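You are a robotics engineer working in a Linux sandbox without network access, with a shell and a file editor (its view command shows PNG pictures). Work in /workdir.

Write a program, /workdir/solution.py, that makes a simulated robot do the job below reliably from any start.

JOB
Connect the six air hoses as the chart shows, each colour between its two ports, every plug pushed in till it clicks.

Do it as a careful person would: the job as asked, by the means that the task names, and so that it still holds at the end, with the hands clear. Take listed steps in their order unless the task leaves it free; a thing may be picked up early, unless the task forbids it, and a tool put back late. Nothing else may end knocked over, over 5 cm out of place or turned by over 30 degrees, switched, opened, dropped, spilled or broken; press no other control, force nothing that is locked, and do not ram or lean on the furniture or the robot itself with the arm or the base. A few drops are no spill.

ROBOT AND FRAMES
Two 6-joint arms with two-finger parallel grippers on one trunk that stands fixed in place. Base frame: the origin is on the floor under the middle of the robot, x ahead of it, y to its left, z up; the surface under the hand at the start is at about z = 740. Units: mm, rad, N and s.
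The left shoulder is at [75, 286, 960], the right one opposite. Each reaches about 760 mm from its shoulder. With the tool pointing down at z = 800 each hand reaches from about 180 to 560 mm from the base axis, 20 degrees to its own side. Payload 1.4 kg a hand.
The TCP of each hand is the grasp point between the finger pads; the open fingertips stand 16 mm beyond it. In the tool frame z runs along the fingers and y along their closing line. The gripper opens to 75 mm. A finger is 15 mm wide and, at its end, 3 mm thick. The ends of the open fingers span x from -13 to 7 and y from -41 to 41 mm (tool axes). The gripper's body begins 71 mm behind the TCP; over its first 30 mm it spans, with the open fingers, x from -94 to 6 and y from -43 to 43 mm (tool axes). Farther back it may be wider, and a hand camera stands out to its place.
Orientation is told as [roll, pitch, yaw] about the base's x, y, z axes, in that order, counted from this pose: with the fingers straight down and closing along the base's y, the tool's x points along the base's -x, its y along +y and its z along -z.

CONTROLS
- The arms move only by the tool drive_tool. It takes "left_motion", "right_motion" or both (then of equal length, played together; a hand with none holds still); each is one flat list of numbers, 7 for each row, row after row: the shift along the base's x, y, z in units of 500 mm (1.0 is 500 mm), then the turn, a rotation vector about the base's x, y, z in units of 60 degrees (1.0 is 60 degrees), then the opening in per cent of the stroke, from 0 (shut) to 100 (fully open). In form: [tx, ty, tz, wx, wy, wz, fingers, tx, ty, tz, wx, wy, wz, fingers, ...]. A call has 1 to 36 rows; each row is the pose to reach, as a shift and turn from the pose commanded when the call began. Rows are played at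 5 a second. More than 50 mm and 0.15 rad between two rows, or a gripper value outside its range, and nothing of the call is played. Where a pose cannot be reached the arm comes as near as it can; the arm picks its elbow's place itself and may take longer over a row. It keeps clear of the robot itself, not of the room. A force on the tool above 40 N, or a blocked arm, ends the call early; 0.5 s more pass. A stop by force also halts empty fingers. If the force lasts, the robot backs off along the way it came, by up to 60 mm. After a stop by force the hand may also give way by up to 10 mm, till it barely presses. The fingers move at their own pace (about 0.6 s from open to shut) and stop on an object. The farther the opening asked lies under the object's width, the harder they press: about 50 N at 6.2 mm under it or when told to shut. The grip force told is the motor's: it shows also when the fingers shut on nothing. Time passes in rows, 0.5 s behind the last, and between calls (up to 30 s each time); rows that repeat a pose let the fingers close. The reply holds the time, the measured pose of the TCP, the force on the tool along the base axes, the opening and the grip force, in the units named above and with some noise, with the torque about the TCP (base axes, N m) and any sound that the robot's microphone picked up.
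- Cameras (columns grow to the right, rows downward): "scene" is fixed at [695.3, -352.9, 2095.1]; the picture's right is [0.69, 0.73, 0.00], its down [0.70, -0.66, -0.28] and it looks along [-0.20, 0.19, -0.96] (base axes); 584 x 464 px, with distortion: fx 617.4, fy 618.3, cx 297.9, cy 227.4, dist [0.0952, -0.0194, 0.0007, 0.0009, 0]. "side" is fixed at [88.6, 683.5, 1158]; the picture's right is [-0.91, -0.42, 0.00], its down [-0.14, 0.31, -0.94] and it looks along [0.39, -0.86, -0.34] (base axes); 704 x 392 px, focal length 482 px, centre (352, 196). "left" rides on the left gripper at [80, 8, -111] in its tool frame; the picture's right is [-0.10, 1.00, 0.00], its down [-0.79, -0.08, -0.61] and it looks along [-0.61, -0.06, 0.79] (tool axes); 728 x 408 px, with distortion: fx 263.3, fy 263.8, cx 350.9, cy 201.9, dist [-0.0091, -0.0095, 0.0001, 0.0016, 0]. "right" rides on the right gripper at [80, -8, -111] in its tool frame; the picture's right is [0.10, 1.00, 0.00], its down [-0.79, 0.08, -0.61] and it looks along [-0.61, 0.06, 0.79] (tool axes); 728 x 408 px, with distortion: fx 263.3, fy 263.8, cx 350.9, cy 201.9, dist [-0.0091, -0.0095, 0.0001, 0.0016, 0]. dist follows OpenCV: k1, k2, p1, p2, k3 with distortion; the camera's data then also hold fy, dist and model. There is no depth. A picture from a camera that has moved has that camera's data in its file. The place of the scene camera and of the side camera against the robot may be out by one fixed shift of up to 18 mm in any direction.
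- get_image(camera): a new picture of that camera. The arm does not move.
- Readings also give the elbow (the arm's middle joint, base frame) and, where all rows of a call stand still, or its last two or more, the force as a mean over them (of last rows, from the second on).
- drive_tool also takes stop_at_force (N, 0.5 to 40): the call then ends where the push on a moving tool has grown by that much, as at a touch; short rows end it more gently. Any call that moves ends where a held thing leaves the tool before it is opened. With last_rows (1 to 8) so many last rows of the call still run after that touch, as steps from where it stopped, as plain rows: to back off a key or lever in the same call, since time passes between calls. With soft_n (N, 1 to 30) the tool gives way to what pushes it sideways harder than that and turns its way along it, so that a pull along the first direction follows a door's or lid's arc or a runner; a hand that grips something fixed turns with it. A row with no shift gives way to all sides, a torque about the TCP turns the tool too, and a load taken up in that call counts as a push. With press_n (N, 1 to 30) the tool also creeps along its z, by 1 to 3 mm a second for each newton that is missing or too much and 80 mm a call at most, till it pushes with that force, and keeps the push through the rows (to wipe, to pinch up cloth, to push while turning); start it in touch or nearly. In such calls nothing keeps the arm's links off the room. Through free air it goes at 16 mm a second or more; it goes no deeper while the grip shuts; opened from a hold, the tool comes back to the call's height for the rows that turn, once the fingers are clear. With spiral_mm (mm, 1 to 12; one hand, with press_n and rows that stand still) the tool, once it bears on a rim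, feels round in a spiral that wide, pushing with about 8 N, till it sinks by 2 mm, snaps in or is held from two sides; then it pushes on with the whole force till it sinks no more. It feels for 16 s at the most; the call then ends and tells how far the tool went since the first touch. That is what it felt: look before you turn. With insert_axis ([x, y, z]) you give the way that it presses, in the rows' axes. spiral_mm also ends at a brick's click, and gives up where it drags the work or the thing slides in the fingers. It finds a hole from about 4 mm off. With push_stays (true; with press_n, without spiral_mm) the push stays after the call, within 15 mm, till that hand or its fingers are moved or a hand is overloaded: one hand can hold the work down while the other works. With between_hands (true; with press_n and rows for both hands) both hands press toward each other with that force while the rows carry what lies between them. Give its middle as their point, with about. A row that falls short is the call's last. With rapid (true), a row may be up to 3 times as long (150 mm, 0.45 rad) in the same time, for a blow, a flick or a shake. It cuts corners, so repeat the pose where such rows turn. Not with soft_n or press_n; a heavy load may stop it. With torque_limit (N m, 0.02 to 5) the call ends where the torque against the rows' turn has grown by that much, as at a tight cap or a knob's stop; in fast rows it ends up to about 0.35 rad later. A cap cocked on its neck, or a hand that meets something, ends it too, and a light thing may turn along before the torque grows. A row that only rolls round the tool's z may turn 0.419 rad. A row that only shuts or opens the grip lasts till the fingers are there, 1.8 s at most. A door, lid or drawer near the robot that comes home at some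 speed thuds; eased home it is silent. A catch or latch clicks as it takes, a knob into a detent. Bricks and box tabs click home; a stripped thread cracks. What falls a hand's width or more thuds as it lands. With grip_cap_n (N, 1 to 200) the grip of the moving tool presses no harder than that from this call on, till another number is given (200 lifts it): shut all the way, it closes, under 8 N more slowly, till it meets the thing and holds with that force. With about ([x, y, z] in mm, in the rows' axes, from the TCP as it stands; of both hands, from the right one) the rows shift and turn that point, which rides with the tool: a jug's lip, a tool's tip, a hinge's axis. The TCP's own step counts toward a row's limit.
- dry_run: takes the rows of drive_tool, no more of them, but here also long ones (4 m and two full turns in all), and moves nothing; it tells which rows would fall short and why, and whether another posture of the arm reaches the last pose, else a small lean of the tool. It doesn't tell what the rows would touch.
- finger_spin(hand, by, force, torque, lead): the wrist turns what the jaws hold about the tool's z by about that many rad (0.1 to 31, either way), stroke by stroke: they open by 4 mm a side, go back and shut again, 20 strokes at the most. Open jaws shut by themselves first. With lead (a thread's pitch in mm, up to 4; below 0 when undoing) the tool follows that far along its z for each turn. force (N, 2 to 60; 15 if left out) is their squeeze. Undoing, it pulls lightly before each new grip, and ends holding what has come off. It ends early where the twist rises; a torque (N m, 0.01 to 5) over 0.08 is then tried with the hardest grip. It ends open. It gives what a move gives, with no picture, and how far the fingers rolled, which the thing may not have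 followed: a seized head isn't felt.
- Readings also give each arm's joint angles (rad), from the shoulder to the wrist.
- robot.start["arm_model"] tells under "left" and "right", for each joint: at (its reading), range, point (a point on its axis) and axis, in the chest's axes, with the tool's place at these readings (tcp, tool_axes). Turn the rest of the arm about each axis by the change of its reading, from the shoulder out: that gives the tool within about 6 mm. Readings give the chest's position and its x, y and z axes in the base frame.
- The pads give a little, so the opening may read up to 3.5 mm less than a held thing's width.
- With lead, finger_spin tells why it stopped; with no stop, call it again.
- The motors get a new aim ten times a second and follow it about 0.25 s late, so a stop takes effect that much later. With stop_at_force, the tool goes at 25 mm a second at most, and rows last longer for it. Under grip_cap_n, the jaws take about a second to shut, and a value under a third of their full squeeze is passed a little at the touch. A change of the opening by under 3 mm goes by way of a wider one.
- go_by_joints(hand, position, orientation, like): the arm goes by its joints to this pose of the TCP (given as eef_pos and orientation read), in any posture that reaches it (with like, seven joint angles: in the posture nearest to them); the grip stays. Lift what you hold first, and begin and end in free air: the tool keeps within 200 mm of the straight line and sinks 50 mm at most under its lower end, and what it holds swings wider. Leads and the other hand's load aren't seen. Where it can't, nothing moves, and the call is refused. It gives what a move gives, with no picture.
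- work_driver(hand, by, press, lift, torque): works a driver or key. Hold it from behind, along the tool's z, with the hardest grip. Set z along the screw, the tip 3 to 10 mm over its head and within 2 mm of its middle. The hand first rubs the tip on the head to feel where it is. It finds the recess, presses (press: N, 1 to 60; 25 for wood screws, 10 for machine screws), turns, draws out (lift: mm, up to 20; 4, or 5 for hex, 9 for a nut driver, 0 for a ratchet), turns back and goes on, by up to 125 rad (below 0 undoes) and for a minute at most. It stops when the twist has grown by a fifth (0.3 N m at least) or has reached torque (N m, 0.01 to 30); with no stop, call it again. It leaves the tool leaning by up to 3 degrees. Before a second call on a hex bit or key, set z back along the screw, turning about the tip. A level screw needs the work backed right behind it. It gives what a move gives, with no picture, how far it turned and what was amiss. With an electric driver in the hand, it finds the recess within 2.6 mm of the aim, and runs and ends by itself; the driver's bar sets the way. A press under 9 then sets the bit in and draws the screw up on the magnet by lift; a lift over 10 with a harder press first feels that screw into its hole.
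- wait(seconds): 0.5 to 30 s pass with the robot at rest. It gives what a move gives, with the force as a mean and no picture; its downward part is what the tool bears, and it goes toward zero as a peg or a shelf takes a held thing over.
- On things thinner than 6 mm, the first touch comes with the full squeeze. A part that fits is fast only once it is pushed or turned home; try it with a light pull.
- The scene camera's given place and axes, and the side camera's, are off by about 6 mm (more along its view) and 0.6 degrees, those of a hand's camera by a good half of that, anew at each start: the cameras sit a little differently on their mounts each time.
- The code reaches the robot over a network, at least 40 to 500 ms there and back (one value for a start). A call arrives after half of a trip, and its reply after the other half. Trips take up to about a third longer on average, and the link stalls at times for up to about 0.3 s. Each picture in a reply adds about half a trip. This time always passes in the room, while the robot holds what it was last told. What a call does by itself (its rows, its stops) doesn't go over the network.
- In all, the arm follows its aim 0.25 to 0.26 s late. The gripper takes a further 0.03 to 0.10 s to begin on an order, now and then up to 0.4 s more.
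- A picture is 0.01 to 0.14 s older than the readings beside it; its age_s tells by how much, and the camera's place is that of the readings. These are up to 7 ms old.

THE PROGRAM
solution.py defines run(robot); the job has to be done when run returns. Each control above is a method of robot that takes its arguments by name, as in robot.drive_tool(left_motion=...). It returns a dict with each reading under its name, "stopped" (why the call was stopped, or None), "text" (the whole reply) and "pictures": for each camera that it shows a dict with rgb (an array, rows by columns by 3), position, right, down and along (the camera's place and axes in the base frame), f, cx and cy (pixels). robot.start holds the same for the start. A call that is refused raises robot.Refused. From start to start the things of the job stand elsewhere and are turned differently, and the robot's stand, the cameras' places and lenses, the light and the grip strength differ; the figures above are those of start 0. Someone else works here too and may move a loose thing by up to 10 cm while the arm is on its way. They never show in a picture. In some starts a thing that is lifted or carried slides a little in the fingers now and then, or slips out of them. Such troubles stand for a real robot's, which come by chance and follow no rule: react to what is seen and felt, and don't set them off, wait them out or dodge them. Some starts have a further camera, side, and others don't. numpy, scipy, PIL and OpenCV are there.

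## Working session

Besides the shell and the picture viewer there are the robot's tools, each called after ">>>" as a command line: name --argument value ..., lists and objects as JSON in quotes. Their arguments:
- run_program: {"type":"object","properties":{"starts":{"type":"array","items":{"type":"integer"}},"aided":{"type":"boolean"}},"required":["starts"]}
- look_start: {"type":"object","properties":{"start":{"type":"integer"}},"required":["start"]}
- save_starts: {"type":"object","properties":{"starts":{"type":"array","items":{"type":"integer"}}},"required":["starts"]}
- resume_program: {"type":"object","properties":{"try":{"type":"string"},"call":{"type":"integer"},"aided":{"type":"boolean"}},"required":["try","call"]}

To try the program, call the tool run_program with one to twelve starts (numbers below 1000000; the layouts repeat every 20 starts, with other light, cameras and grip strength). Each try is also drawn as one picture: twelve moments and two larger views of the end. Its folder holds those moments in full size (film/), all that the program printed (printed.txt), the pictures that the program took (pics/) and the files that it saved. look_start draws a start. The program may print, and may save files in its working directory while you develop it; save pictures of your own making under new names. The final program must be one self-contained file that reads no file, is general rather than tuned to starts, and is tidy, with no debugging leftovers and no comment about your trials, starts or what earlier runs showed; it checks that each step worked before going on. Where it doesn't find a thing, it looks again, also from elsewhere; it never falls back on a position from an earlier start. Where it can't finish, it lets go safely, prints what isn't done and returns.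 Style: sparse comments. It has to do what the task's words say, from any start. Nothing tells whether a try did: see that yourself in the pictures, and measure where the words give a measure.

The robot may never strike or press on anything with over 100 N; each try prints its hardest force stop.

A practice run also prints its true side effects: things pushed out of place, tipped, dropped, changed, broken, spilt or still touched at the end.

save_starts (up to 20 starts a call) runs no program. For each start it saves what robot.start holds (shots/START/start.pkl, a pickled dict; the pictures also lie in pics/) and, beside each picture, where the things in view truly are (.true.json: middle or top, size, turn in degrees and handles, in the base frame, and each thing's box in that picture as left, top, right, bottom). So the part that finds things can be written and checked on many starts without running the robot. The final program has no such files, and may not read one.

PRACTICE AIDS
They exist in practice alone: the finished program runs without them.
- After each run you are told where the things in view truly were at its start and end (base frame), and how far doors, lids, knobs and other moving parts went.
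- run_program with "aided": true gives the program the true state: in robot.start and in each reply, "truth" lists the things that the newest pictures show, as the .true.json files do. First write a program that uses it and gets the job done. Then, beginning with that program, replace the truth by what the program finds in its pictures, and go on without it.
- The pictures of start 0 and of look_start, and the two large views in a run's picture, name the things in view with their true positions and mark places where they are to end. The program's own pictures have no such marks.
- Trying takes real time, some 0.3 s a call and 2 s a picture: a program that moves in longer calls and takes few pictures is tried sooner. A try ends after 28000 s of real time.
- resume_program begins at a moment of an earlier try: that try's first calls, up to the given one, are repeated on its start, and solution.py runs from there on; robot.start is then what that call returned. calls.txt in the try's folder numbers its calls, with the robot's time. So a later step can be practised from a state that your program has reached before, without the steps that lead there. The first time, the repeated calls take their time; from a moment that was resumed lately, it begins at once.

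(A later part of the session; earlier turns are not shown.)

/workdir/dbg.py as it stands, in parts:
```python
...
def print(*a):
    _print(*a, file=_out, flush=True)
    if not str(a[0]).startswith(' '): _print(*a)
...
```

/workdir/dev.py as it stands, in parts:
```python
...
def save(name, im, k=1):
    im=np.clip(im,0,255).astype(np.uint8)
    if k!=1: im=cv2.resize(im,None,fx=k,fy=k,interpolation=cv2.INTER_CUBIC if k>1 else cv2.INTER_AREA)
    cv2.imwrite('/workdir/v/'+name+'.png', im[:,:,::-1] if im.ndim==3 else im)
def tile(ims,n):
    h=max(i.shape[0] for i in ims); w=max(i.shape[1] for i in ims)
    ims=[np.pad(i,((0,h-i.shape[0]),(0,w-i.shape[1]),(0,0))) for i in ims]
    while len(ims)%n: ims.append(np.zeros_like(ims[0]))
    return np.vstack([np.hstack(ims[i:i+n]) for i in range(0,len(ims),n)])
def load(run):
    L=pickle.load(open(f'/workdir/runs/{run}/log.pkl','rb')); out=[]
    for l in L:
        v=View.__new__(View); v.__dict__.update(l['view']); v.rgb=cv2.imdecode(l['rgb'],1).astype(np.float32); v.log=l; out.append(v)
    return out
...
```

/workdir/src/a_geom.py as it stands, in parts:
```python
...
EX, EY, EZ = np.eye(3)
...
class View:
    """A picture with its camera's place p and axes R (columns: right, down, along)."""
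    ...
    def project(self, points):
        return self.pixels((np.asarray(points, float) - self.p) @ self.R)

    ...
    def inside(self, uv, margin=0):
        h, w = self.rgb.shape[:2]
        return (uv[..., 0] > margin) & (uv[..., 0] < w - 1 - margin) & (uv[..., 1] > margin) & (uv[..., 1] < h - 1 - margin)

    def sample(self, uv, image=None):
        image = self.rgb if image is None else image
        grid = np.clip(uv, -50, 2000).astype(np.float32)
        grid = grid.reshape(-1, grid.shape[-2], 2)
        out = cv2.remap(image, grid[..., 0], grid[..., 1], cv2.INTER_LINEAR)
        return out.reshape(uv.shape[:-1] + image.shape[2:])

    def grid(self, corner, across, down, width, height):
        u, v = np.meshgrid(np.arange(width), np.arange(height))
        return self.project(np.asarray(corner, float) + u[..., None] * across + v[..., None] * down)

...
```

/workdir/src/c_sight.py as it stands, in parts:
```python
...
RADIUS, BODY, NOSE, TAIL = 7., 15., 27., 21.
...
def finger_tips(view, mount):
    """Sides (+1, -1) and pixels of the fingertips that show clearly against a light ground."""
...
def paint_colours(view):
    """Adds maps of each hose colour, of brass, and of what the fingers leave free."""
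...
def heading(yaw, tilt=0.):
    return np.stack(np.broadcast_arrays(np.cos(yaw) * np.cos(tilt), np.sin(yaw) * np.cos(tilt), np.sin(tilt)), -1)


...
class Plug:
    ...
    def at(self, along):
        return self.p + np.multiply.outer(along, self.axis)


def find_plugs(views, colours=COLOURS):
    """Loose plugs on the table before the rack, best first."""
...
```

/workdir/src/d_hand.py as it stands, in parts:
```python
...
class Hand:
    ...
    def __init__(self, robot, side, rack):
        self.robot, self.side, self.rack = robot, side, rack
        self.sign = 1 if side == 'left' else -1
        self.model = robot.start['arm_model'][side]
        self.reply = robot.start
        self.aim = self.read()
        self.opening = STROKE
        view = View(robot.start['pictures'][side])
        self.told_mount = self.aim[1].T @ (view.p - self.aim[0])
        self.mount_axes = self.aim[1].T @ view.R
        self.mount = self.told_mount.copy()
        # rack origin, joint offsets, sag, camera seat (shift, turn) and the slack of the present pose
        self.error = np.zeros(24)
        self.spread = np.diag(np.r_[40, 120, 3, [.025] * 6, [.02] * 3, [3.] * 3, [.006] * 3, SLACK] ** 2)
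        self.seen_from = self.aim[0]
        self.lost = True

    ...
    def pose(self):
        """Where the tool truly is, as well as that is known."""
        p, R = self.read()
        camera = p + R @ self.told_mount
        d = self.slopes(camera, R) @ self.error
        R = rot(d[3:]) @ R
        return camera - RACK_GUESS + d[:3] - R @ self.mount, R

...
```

View /workdir/v/a.png

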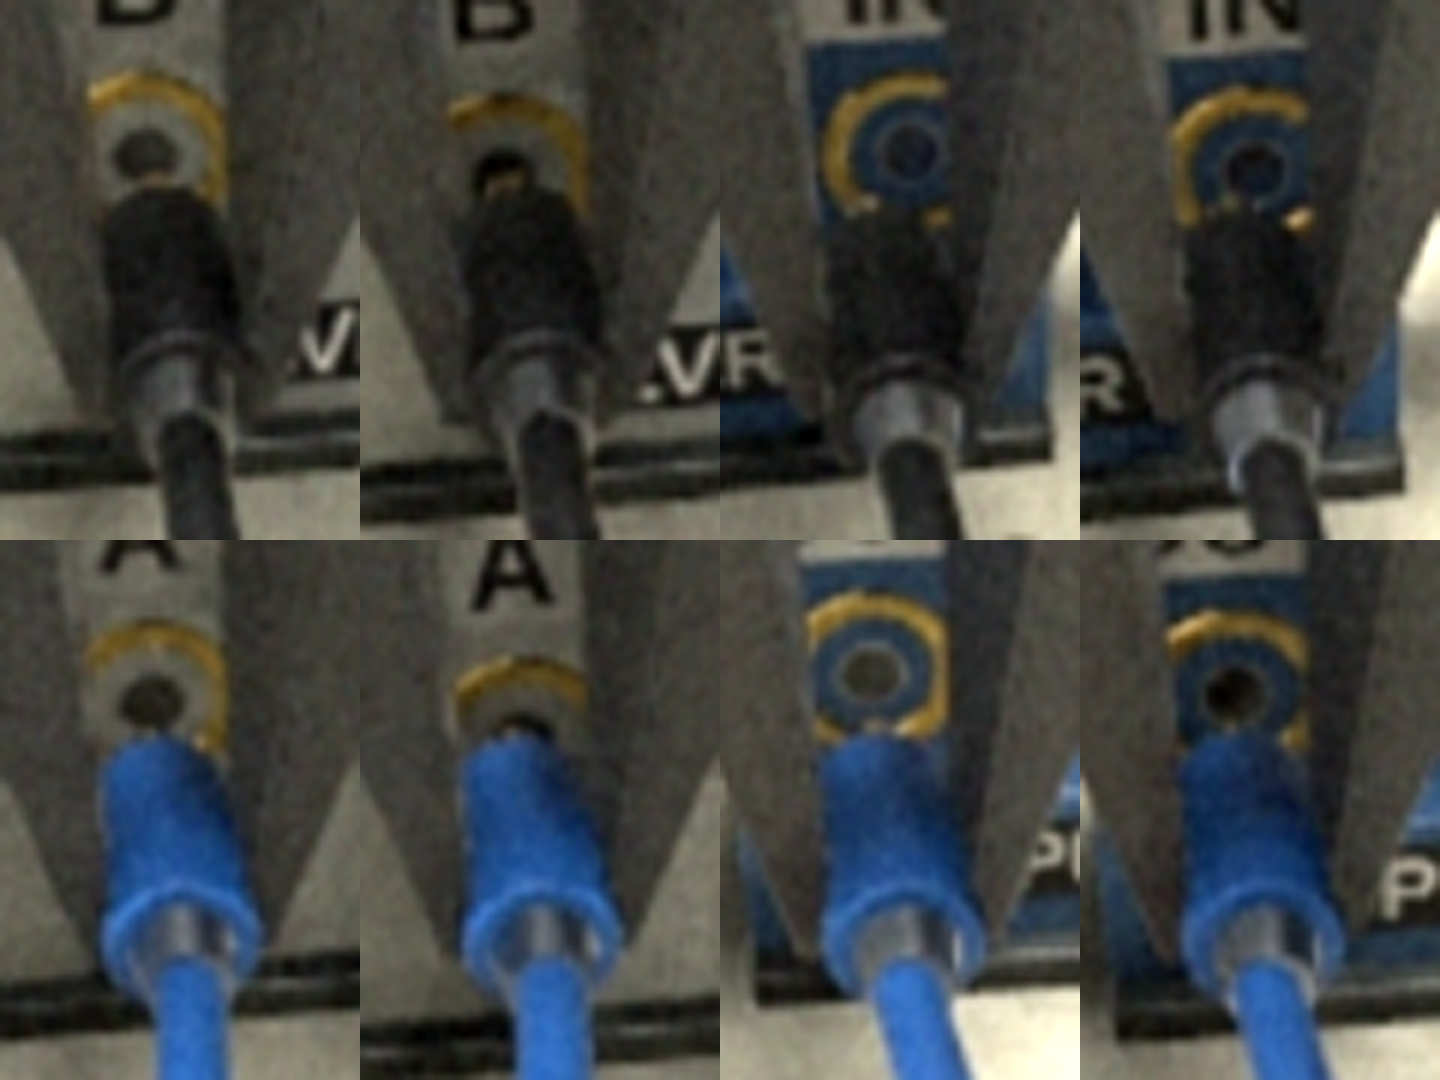

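```bash
cd /workdir && cat > m13.py <<'E'
from dev import *
ims=[]
for n in range(20):
    s=pickle.load(open(f'shots/{n}/start.pkl','rb'))
    v=View(s['pictures']['scene'])
    im=v.sample(v.grid([620,440,743],-2.25*EY,-2.25*EX,392,200))
    im=np.ascontiguousarray(im*150/np.percentile(im,70)); cv2.putText(im,str(n),(4,16),0,.6,(255,0,255),2)
    ims.append(im)
save('a',tile(ims,4))
E
python m13.py
```

```text
(no output)
```

View /workdir/v/a.png

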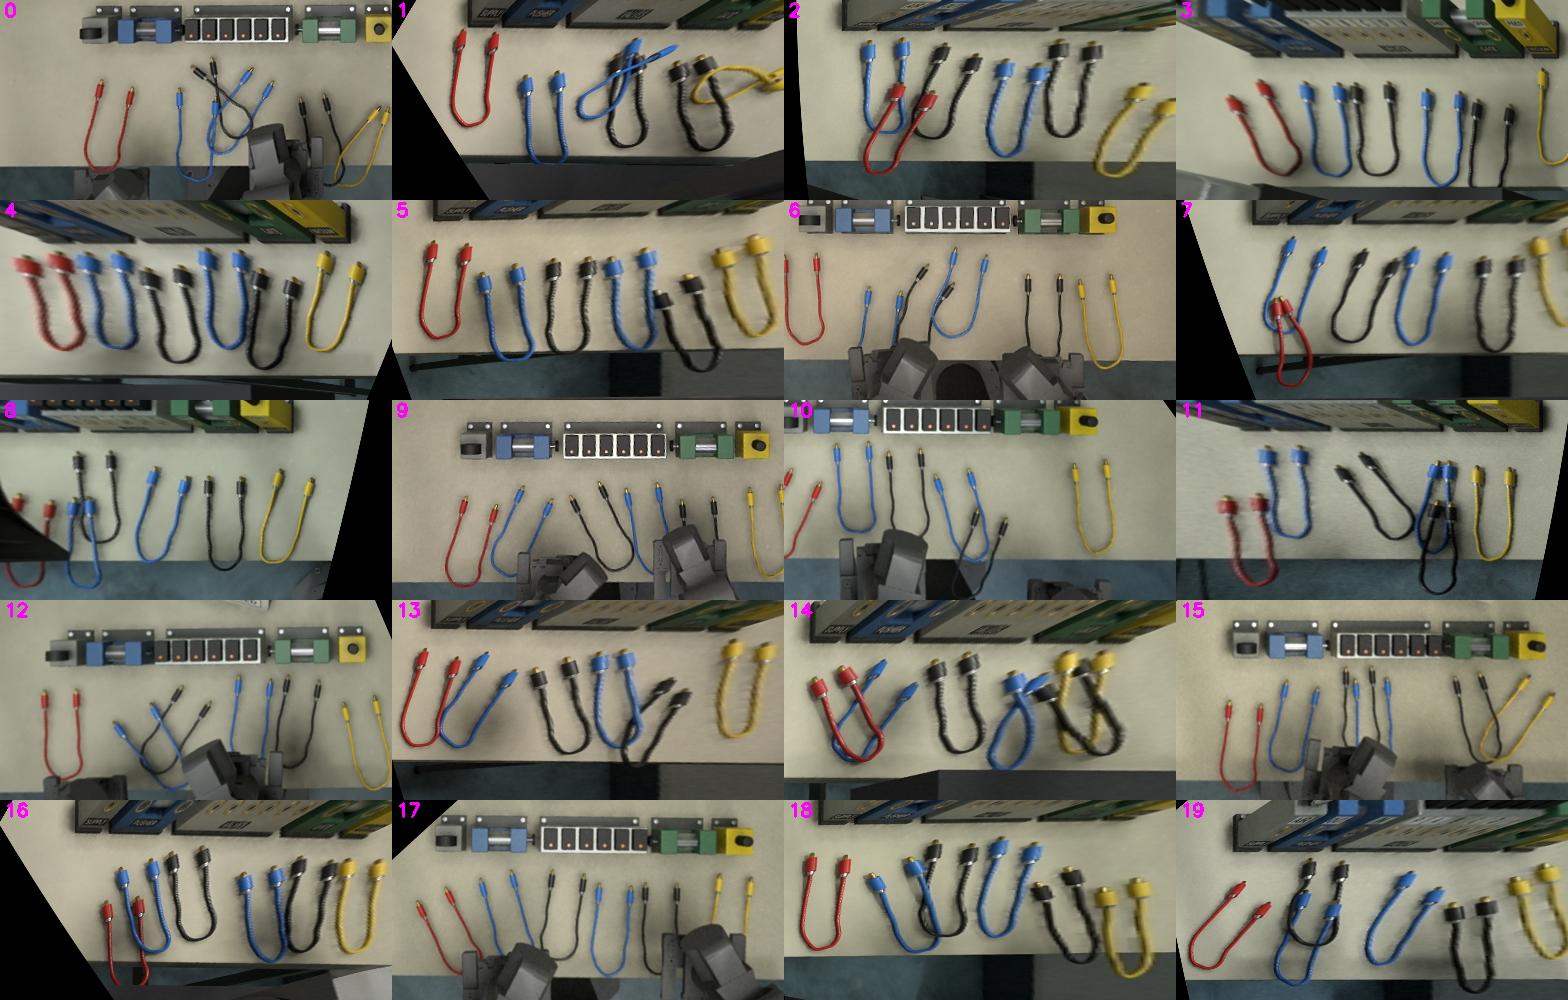

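```bash
cd /workdir && cat > m12.py <<'E'
from dev import *
V=load('005_start4')
def crop(v,pt,marks,w=110,h=70,k=7,g=1.8):
    u=v.project(np.array(pt,float)); im=cv2.getRectSubPix(v.rgb,(2*w,2*h),(float(u[0]),float(u[1])))
    im=np.clip(cv2.resize(im,None,fx=k,fy=k,interpolation=cv2.INTER_CUBIC)*g,0,255).astype(np.uint8)
    for m in marks:
        a=(v.project(m)-u+[w,h])*k
        cv2.circle(im,(int(a[0]),int(a[1])),2,(255,0,255),-1)
    return im[::-1,::-1]
ims=[]
for i in (4,7,8,9,37,38,39,45):
    v=V[i]; v.tcp=v.p-v.axes@V[10].log['mount']
    M=[v.tcp+v.axes@[6,s*(v.width/2+d),15.5] for s in (1,-1) for d in (0,3.2)]+[v.tcp+v.axes@[6,s*(v.width/2),z] for s in (1,-1) for z in (5,-5,-15)]
    ims.append(crop(v,v.tcp+v.axes@[0,0,12],M,30 ,35,g=2.2))
save('a',tile(ims,4))
E
python m12.py
```

```text
(no output)
```

View /workdir/v/a.png

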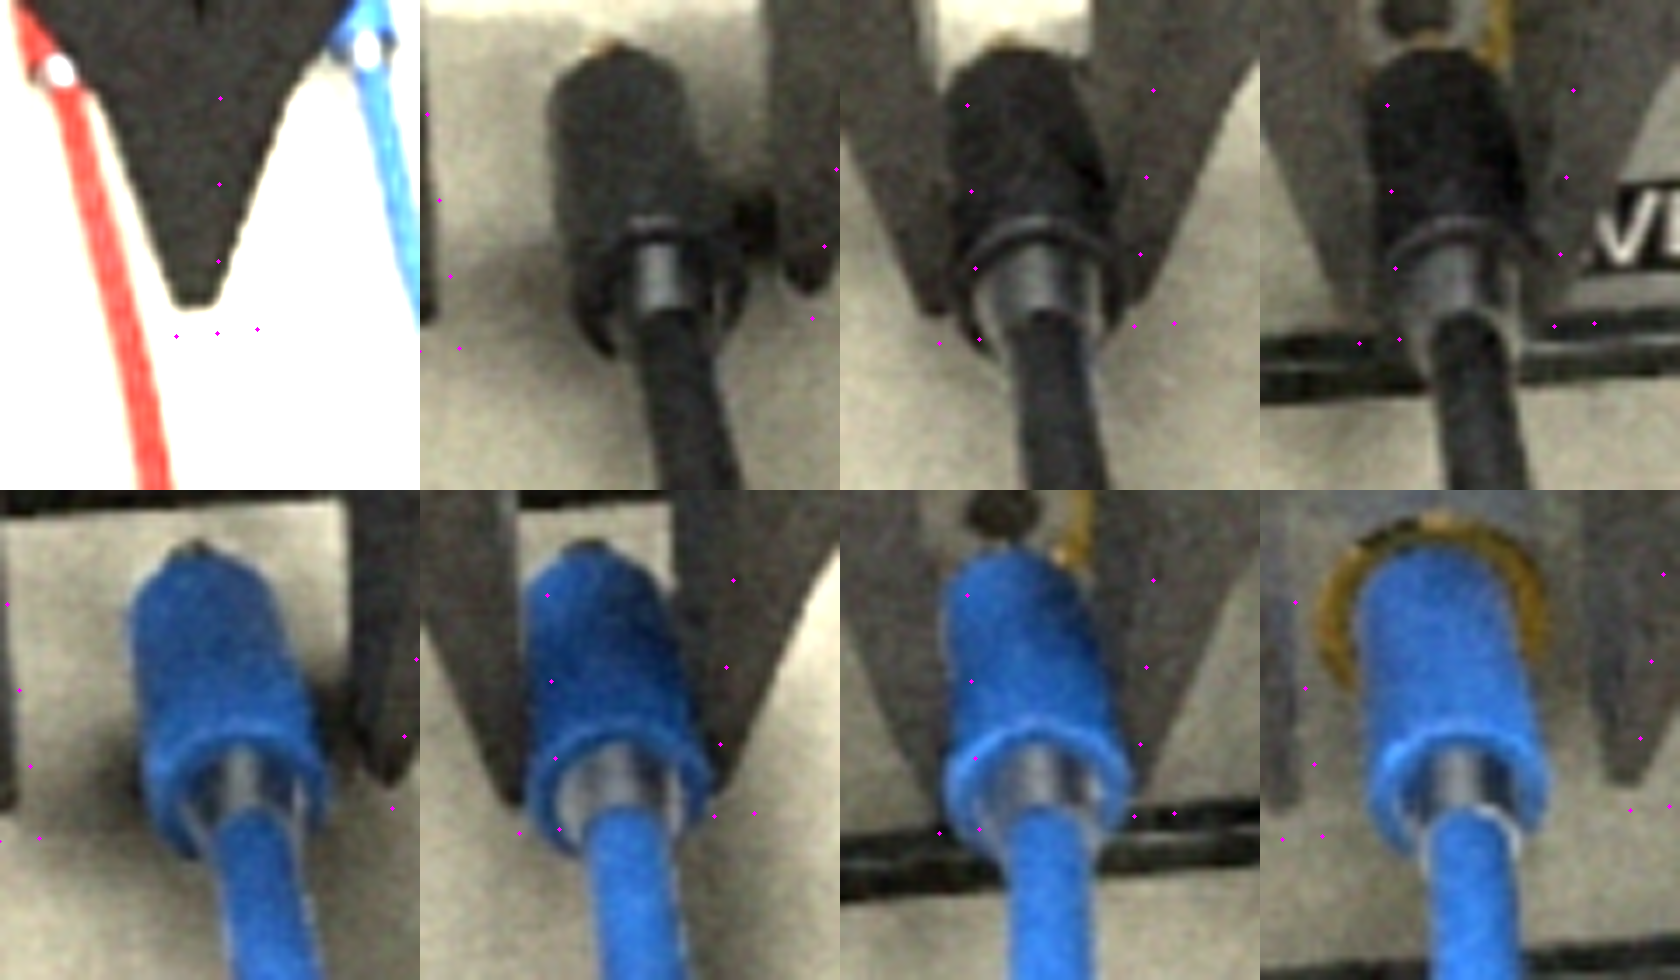

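```bash
cd /workdir && grep fingers runs/00[345]*/debug.txt; cat >> m12.py <<'E'
ims=[]
for i in (2,3):
  v=V[i]; print(v.width, V[10].log['mount'], v.log['mount']); tips=finger_tips(v,v.log['mount']); print(tips)
  v.tcp=v.p-v.axes@V[10].log['mount']
  for s in (1,-1):
    M=[v.tcp+v.axes@[6,s*(v.width/2+d),15.5] for d in (0,3.2)]
    print(v.project(v.tcp+v.axes@[6,s*(v.width/2+1.6),15.5]))
    ims.append(crop(v,M[0],M,25,25,g=1.5))
save('a',tile(ims,4))
E
python m12.py
```

```text
runs/004_start4/debug.txt: fingers True [  81.8    6.9 -111.9]
runs/005_start4/debug.txt: fingers False [  79.2    8.4 -111.5]
75.0 [  79.25    8.36 -111.46] [  79.25    8.36 -111.46]
[(1, array([422.48, 164.61]))]
[420.16 161.  ]
[279.5  172.91]
35.0 [  79.25    8.36 -111.46] [  79.25    8.36 -111.46]
[(1, array([385.88, 167.66]))]
[383.28 164.1 ]
[314.55 169.92]
```

View /workdir/v/a.png

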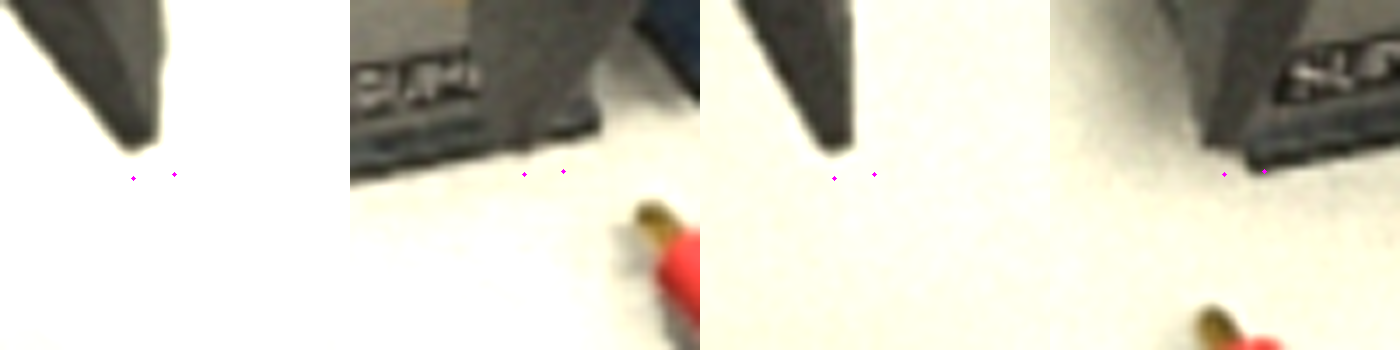

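```bash
cd /workdir && cat > src/c_trace.py <<'E'


HOSE, STEP = 340., 5.


def shown(views, colour, points):
    """Per view: how much each point shows the colour, and whether it is in sight there."""
    pixels = [view.project(points[None]) for view in views]
    return (np.array([view.sample(uv, view.maps[colour])[0] for view, uv in zip(views, pixels)]),
            np.array([(view.sample(uv, view.free) * view.inside(uv))[0] for view, uv in zip(views, pixels)]))


def trace(views, plug, length):
    """Beam search along the plug's hose; per step the places (x, y, z, yaw), their costs and parents."""
    bends, rises = (a.ravel() for a in np.meshgrid(np.radians([0, -8, 8, -18, 18, -32, 32]), [0, -1.8, 1.8]))
    effort = 2.2 * bends ** 2 + .04 * abs(rises)
    beam, cost = np.r_[plug.at(-TAIL), plug.pose[3] + np.pi][None], np.zeros(1)
    steps = [(beam, cost, None)]
    for _ in range(int(length / STEP)):
        parent = np.repeat(np.arange(len(beam)), len(bends))
        yaw = (beam[:, 3:] + bends).ravel()
        points = beam[parent, :3] + STEP * heading(yaw)
        points[:, 2] = np.clip((beam[:, 2:3] + rises).ravel(), 3, 75)
        core, sight = shown(views, plug.colour, points)
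        flanks = [shown(views, plug.colour, points + side * heading(yaw + np.pi / 2))[0] for side in (-6, 6)]
        match = (sight * (core - .5 * np.minimum(*flanks))).sum(0) + .4 * .3
        total = (cost[:, None] + effort).ravel() + 1 - match / (sight.sum(0) + .3) + 3 * (points[:, 0] > -2)
        order = np.argsort(total)[:2500]
        cells = np.round(np.c_[points[order] / [2.5, 2.5, 3.6], yaw[order] / .25]).astype(int) @ [1, 500, 250000, 25000000]
        keep = order[np.sort(np.unique(cells, return_index=True)[1])[:400]]
        beam, cost = np.c_[points[keep], yaw[keep]], total[keep]
        steps.append((beam, cost, parent[keep]))
    return steps


def course(steps, index=0):
    """The places along one traced way, from the plug on."""
    places = []
    for beam, _, parent in steps[::-1]:
        places.append(beam[index])
        index = None if parent is None else parent[index]
    return np.array(places[::-1])


def link_cost(steps, other):
    """Mean cost of the best traced way that ends in the other plug, with its step and place in the beam."""
    best = (np.inf, 0, 0)
    for k in range(int(.8 * HOSE / STEP), len(steps)):
        beam, cost, _ = steps[k]
        miss = np.linalg.norm((beam[:, :3] - other.at(-TAIL)) * [1, 1, .5], axis=1) / STEP
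        total = (cost + 1.5 * miss + 4 * (1 - np.cos(beam[:, 3] - other.pose[3]))) / k
        best = min(best, (total.min(), k, total.argmin()))
    return best
E
cat > m14.py <<'E'
from dev import *
ims=[]
for run in ('003_start1','003_start7','003_start14','003_start4'):
    V=load(run); vs=[paint_colours(V[i]) for i in (1,2,13,14)]
    P=[p for p in find_plugs(vs) if p.score>.44]
    t=time.time()
    cv=[np.clip(v.rgb,0,255).astype(np.uint8).copy() for v in vs]
    for p in P:
        S=trace(vs,p,HOSE*1.2)
        L=sorted([(link_cost(S,o),o) for o in P if o is not p and o.colour==p.colour],key=lambda a:a[0])
        print(run,p.colour,p.pose[:3],'%.2f'%p.score,[('%.2f'%c[0],int(c[1]*STEP),int(o.p[1])) for c,o in L])
        if L:
            c=L[0][0]; w=course(S[:c[1]+1],c[2])
            for v,im in zip(vs,cv): cv2.polylines(im,[np.round(v.project(w[:,:3])).astype(np.int32)],False,(0,255,0),1)
    print(time.time()-t)
    ims+= [cv[1][::-1,::-1],cv[2][::-1,::-1]]
save('a',tile(ims,2))
E
python m14.py
```

```text
003_start1 yellow [-134.74 -332.49    9.53] 0.80 [('0.21', 355, -329), ('0.33', 405, -344)]
003_start1 blue [-142.73  208.37    8.28] 0.78 [('0.14', 355, 139), ('0.73', 405, -21), ('0.79', 405, -51)]
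003_start1 red [-52.49 280.48   7.4 ] 0.75 []
003_start1 blue [-133.12  139.21    8.12] 0.75 [('0.14', 355, 208), ('0.99', 405, -21), ('1.06', 405, -51)]
003_start1 black [-109.55 -124.25    6.62] 0.74 [('0.13', 350, -179), ('0.86', 405, 12)]
003_start1 yellow [-112.83 -329.05    8.76] 0.73 [('0.21', 350, -332), ('0.33', 405, -344)]
003_start1 black [ -95.72 -179.23    7.53] 0.66 [('0.12', 355, -124), ('0.63', 395, 12)]
003_start1 blue [-85.8  -51.96  19.9 ] 0.65 [('0.12', 350, -21), ('0.70', 270, 139), ('1.09', 270, 208)]
003_start1 blue [-60.23 -21.06   7.04] 0.58 [('0.12', 350, -51), ('0.65', 270, 139), ('1.03', 270, 208)]
003_start1 black [-96.32  12.42   6.88] 0.58 [('0.52', 405, -124), ('0.69', 405, -179)]
003_start1 yellow [-134.82 -344.57    6.69] 0.52 [('2.31', 405, -332), ('2.37', 405, -329)]
2.619783878326416
003_start7 black [-103.9  -231.52    6.7 ] 0.77 [('0.13', 355, -161), ('0.91', 395, 36), ('1.14', 405, 102)]
003_start7 red [-185.86  264.27    9.02] 0.77 [('1.57', 280, 283)]
003_start7 black [-105.11 -161.28    6.57] 0.77 [('0.13', 355, -231), ('1.18', 405, 36), ('1.41', 405, 102)]
003_start7 yellow [ -45.   -348.16    6.83] 0.72 [('0.24', 350, -281)]
003_start7 black [-107.05   37.      6.49] 0.72 [('0.10', 355, 102), ('1.07', 405, -161), ('1.33', 405, -231)]
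003_start7 red [-191.91  283.63    8.58] 0.72 [('1.59', 270, 264)]
003_start7 black [-86.62 102.72   6.48] 0.72 [('0.10', 355, 36), ('0.82', 405, -161), ('1.07', 405, -231)]
003_start7 yellow [ -64.29 -281.05    7.08] 0.68 [('0.24', 345, -348)]
003_start7 blue [-60.27 255.64   6.95] 0.67 [('0.19', 350, 189), ('0.89', 405, -7), ('1.15', 405, -76)]
003_start7 blue [-82.11 189.52   7.07] 0.66 [('0.20', 350, 255), ('1.17', 405, -7), ('1.43', 405, -76)]
003_start7 blue [-83.07  -7.99   7.13] 0.66 [('0.09', 350, -76), ('1.14', 400, 189), ('1.37', 405, 255)]
003_start7 blue [-94.56 -76.87   7.56] 0.64 [('0.09', 355, -7), ('0.88', 385, 189), ('1.12', 405, 255)]
2.767535448074341
003_start14 yellow [ -54.23 -260.41    7.15] 0.75 [('0.33', 350, -188)]
003_start14 red [-106.3   316.35    7.94] 0.68 [('0.15', 345, 260)]
003_start14 blue [-115.76  135.29    7.51] 0.67 [('0.41', 345, 199), ('1.44', 405, -84), ('1.49', 405, -117)]
003_start14 yellow [ -54.9  -188.69    6.95] 0.67 [('0.34', 350, -260)]
003_start14 blue [-93.85 -84.48   7.51] 0.67 [('0.11', 350, -117), ('1.01', 395, 135), ('1.21', 405, 199)]
003_start14 red [-81.92 260.51   8.11] 0.67 [('0.13', 350, 316)]
003_start14 blue [-71.21 199.41   7.05] 0.65 [('0.41', 345, 135), ('1.18', 405, -84), ('1.22', 405, -117)]
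003_start14 black [-72.4   75.11   6.31] 0.65 [('0.10', 350, 9), ('0.82', 345, -145), ('1.02', 385, -211)]
003_start14 blue [-101.18 -117.45    8.86] 0.64 [('0.11', 350, -84), ('1.02', 390, 135), ('1.22', 405, 199)]
003_start14 black [-57.05   9.92   6.3 ] 0.62 [('0.10', 350, 75), ('1.05', 385, -145), ('1.25', 405, -211)]
003_start14 black [-114.95 -145.93    6.89] 0.61 [('0.15', 355, -211), ('0.91', 405, 9), ('1.15', 405, 75)]
003_start14 black [ -65.09 -211.69    7.35] 0.57 [('0.16', 355, -145), ('0.67', 405, 9), ('0.91', 405, 75)]
2.792323350906372
003_start4 yellow [ -52.73 -282.31    6.81] 0.83 [('0.12', 350, -347)]
003_start4 black [-107.08 -212.42    6.69] 0.83 [('0.11', 355, -144), ('0.73', 375, 17), ('1.00', 405, 87)]
003_start4 yellow [ -75.83 -347.77    7.66] 0.82 [('0.12', 350, -282)]
003_start4 red [-54.34 275.44   6.51] 0.79 [('0.13', 350, 344)]
003_start4 black [-83.79  17.33   6.35] 0.79 [('0.10', 350, 87), ('0.97', 400, -144), ('1.22', 405, -212)]
003_start4 red [-63.25 344.49   6.88] 0.79 [('0.13', 345, 275)]
003_start4 black [-89.12  87.16   6.42] 0.77 [('0.10', 355, 17), ('0.71', 390, -144), ('0.97', 405, -212)]
003_start4 black [ -89.53 -144.84    6.65] 0.77 [('0.11', 350, -212), ('0.98', 400, 17), ('1.24', 405, 87)]
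003_start4 blue [-55.96 215.58   6.71] 0.68 [('0.10', 350, 145), ('0.79', 395, -36), ('1.05', 405, -106)]
003_start4 blue [ -51.66 -106.13    6.64] 0.64 [('0.09', 350, -36), ('0.80', 395, 145), ('1.05', 405, 215)]
003_start4 blue [-54.01 145.58   6.64] 0.64 [('0.10', 355, 215), ('1.05', 400, -36), ('1.31', 400, -106)]
003_start4 blue [-47.15 -36.32   6.8 ] 0.62 [('0.09', 350, -106), ('1.06', 405, 145), ('1.31', 405, 215)]
2.6948564052581787
```

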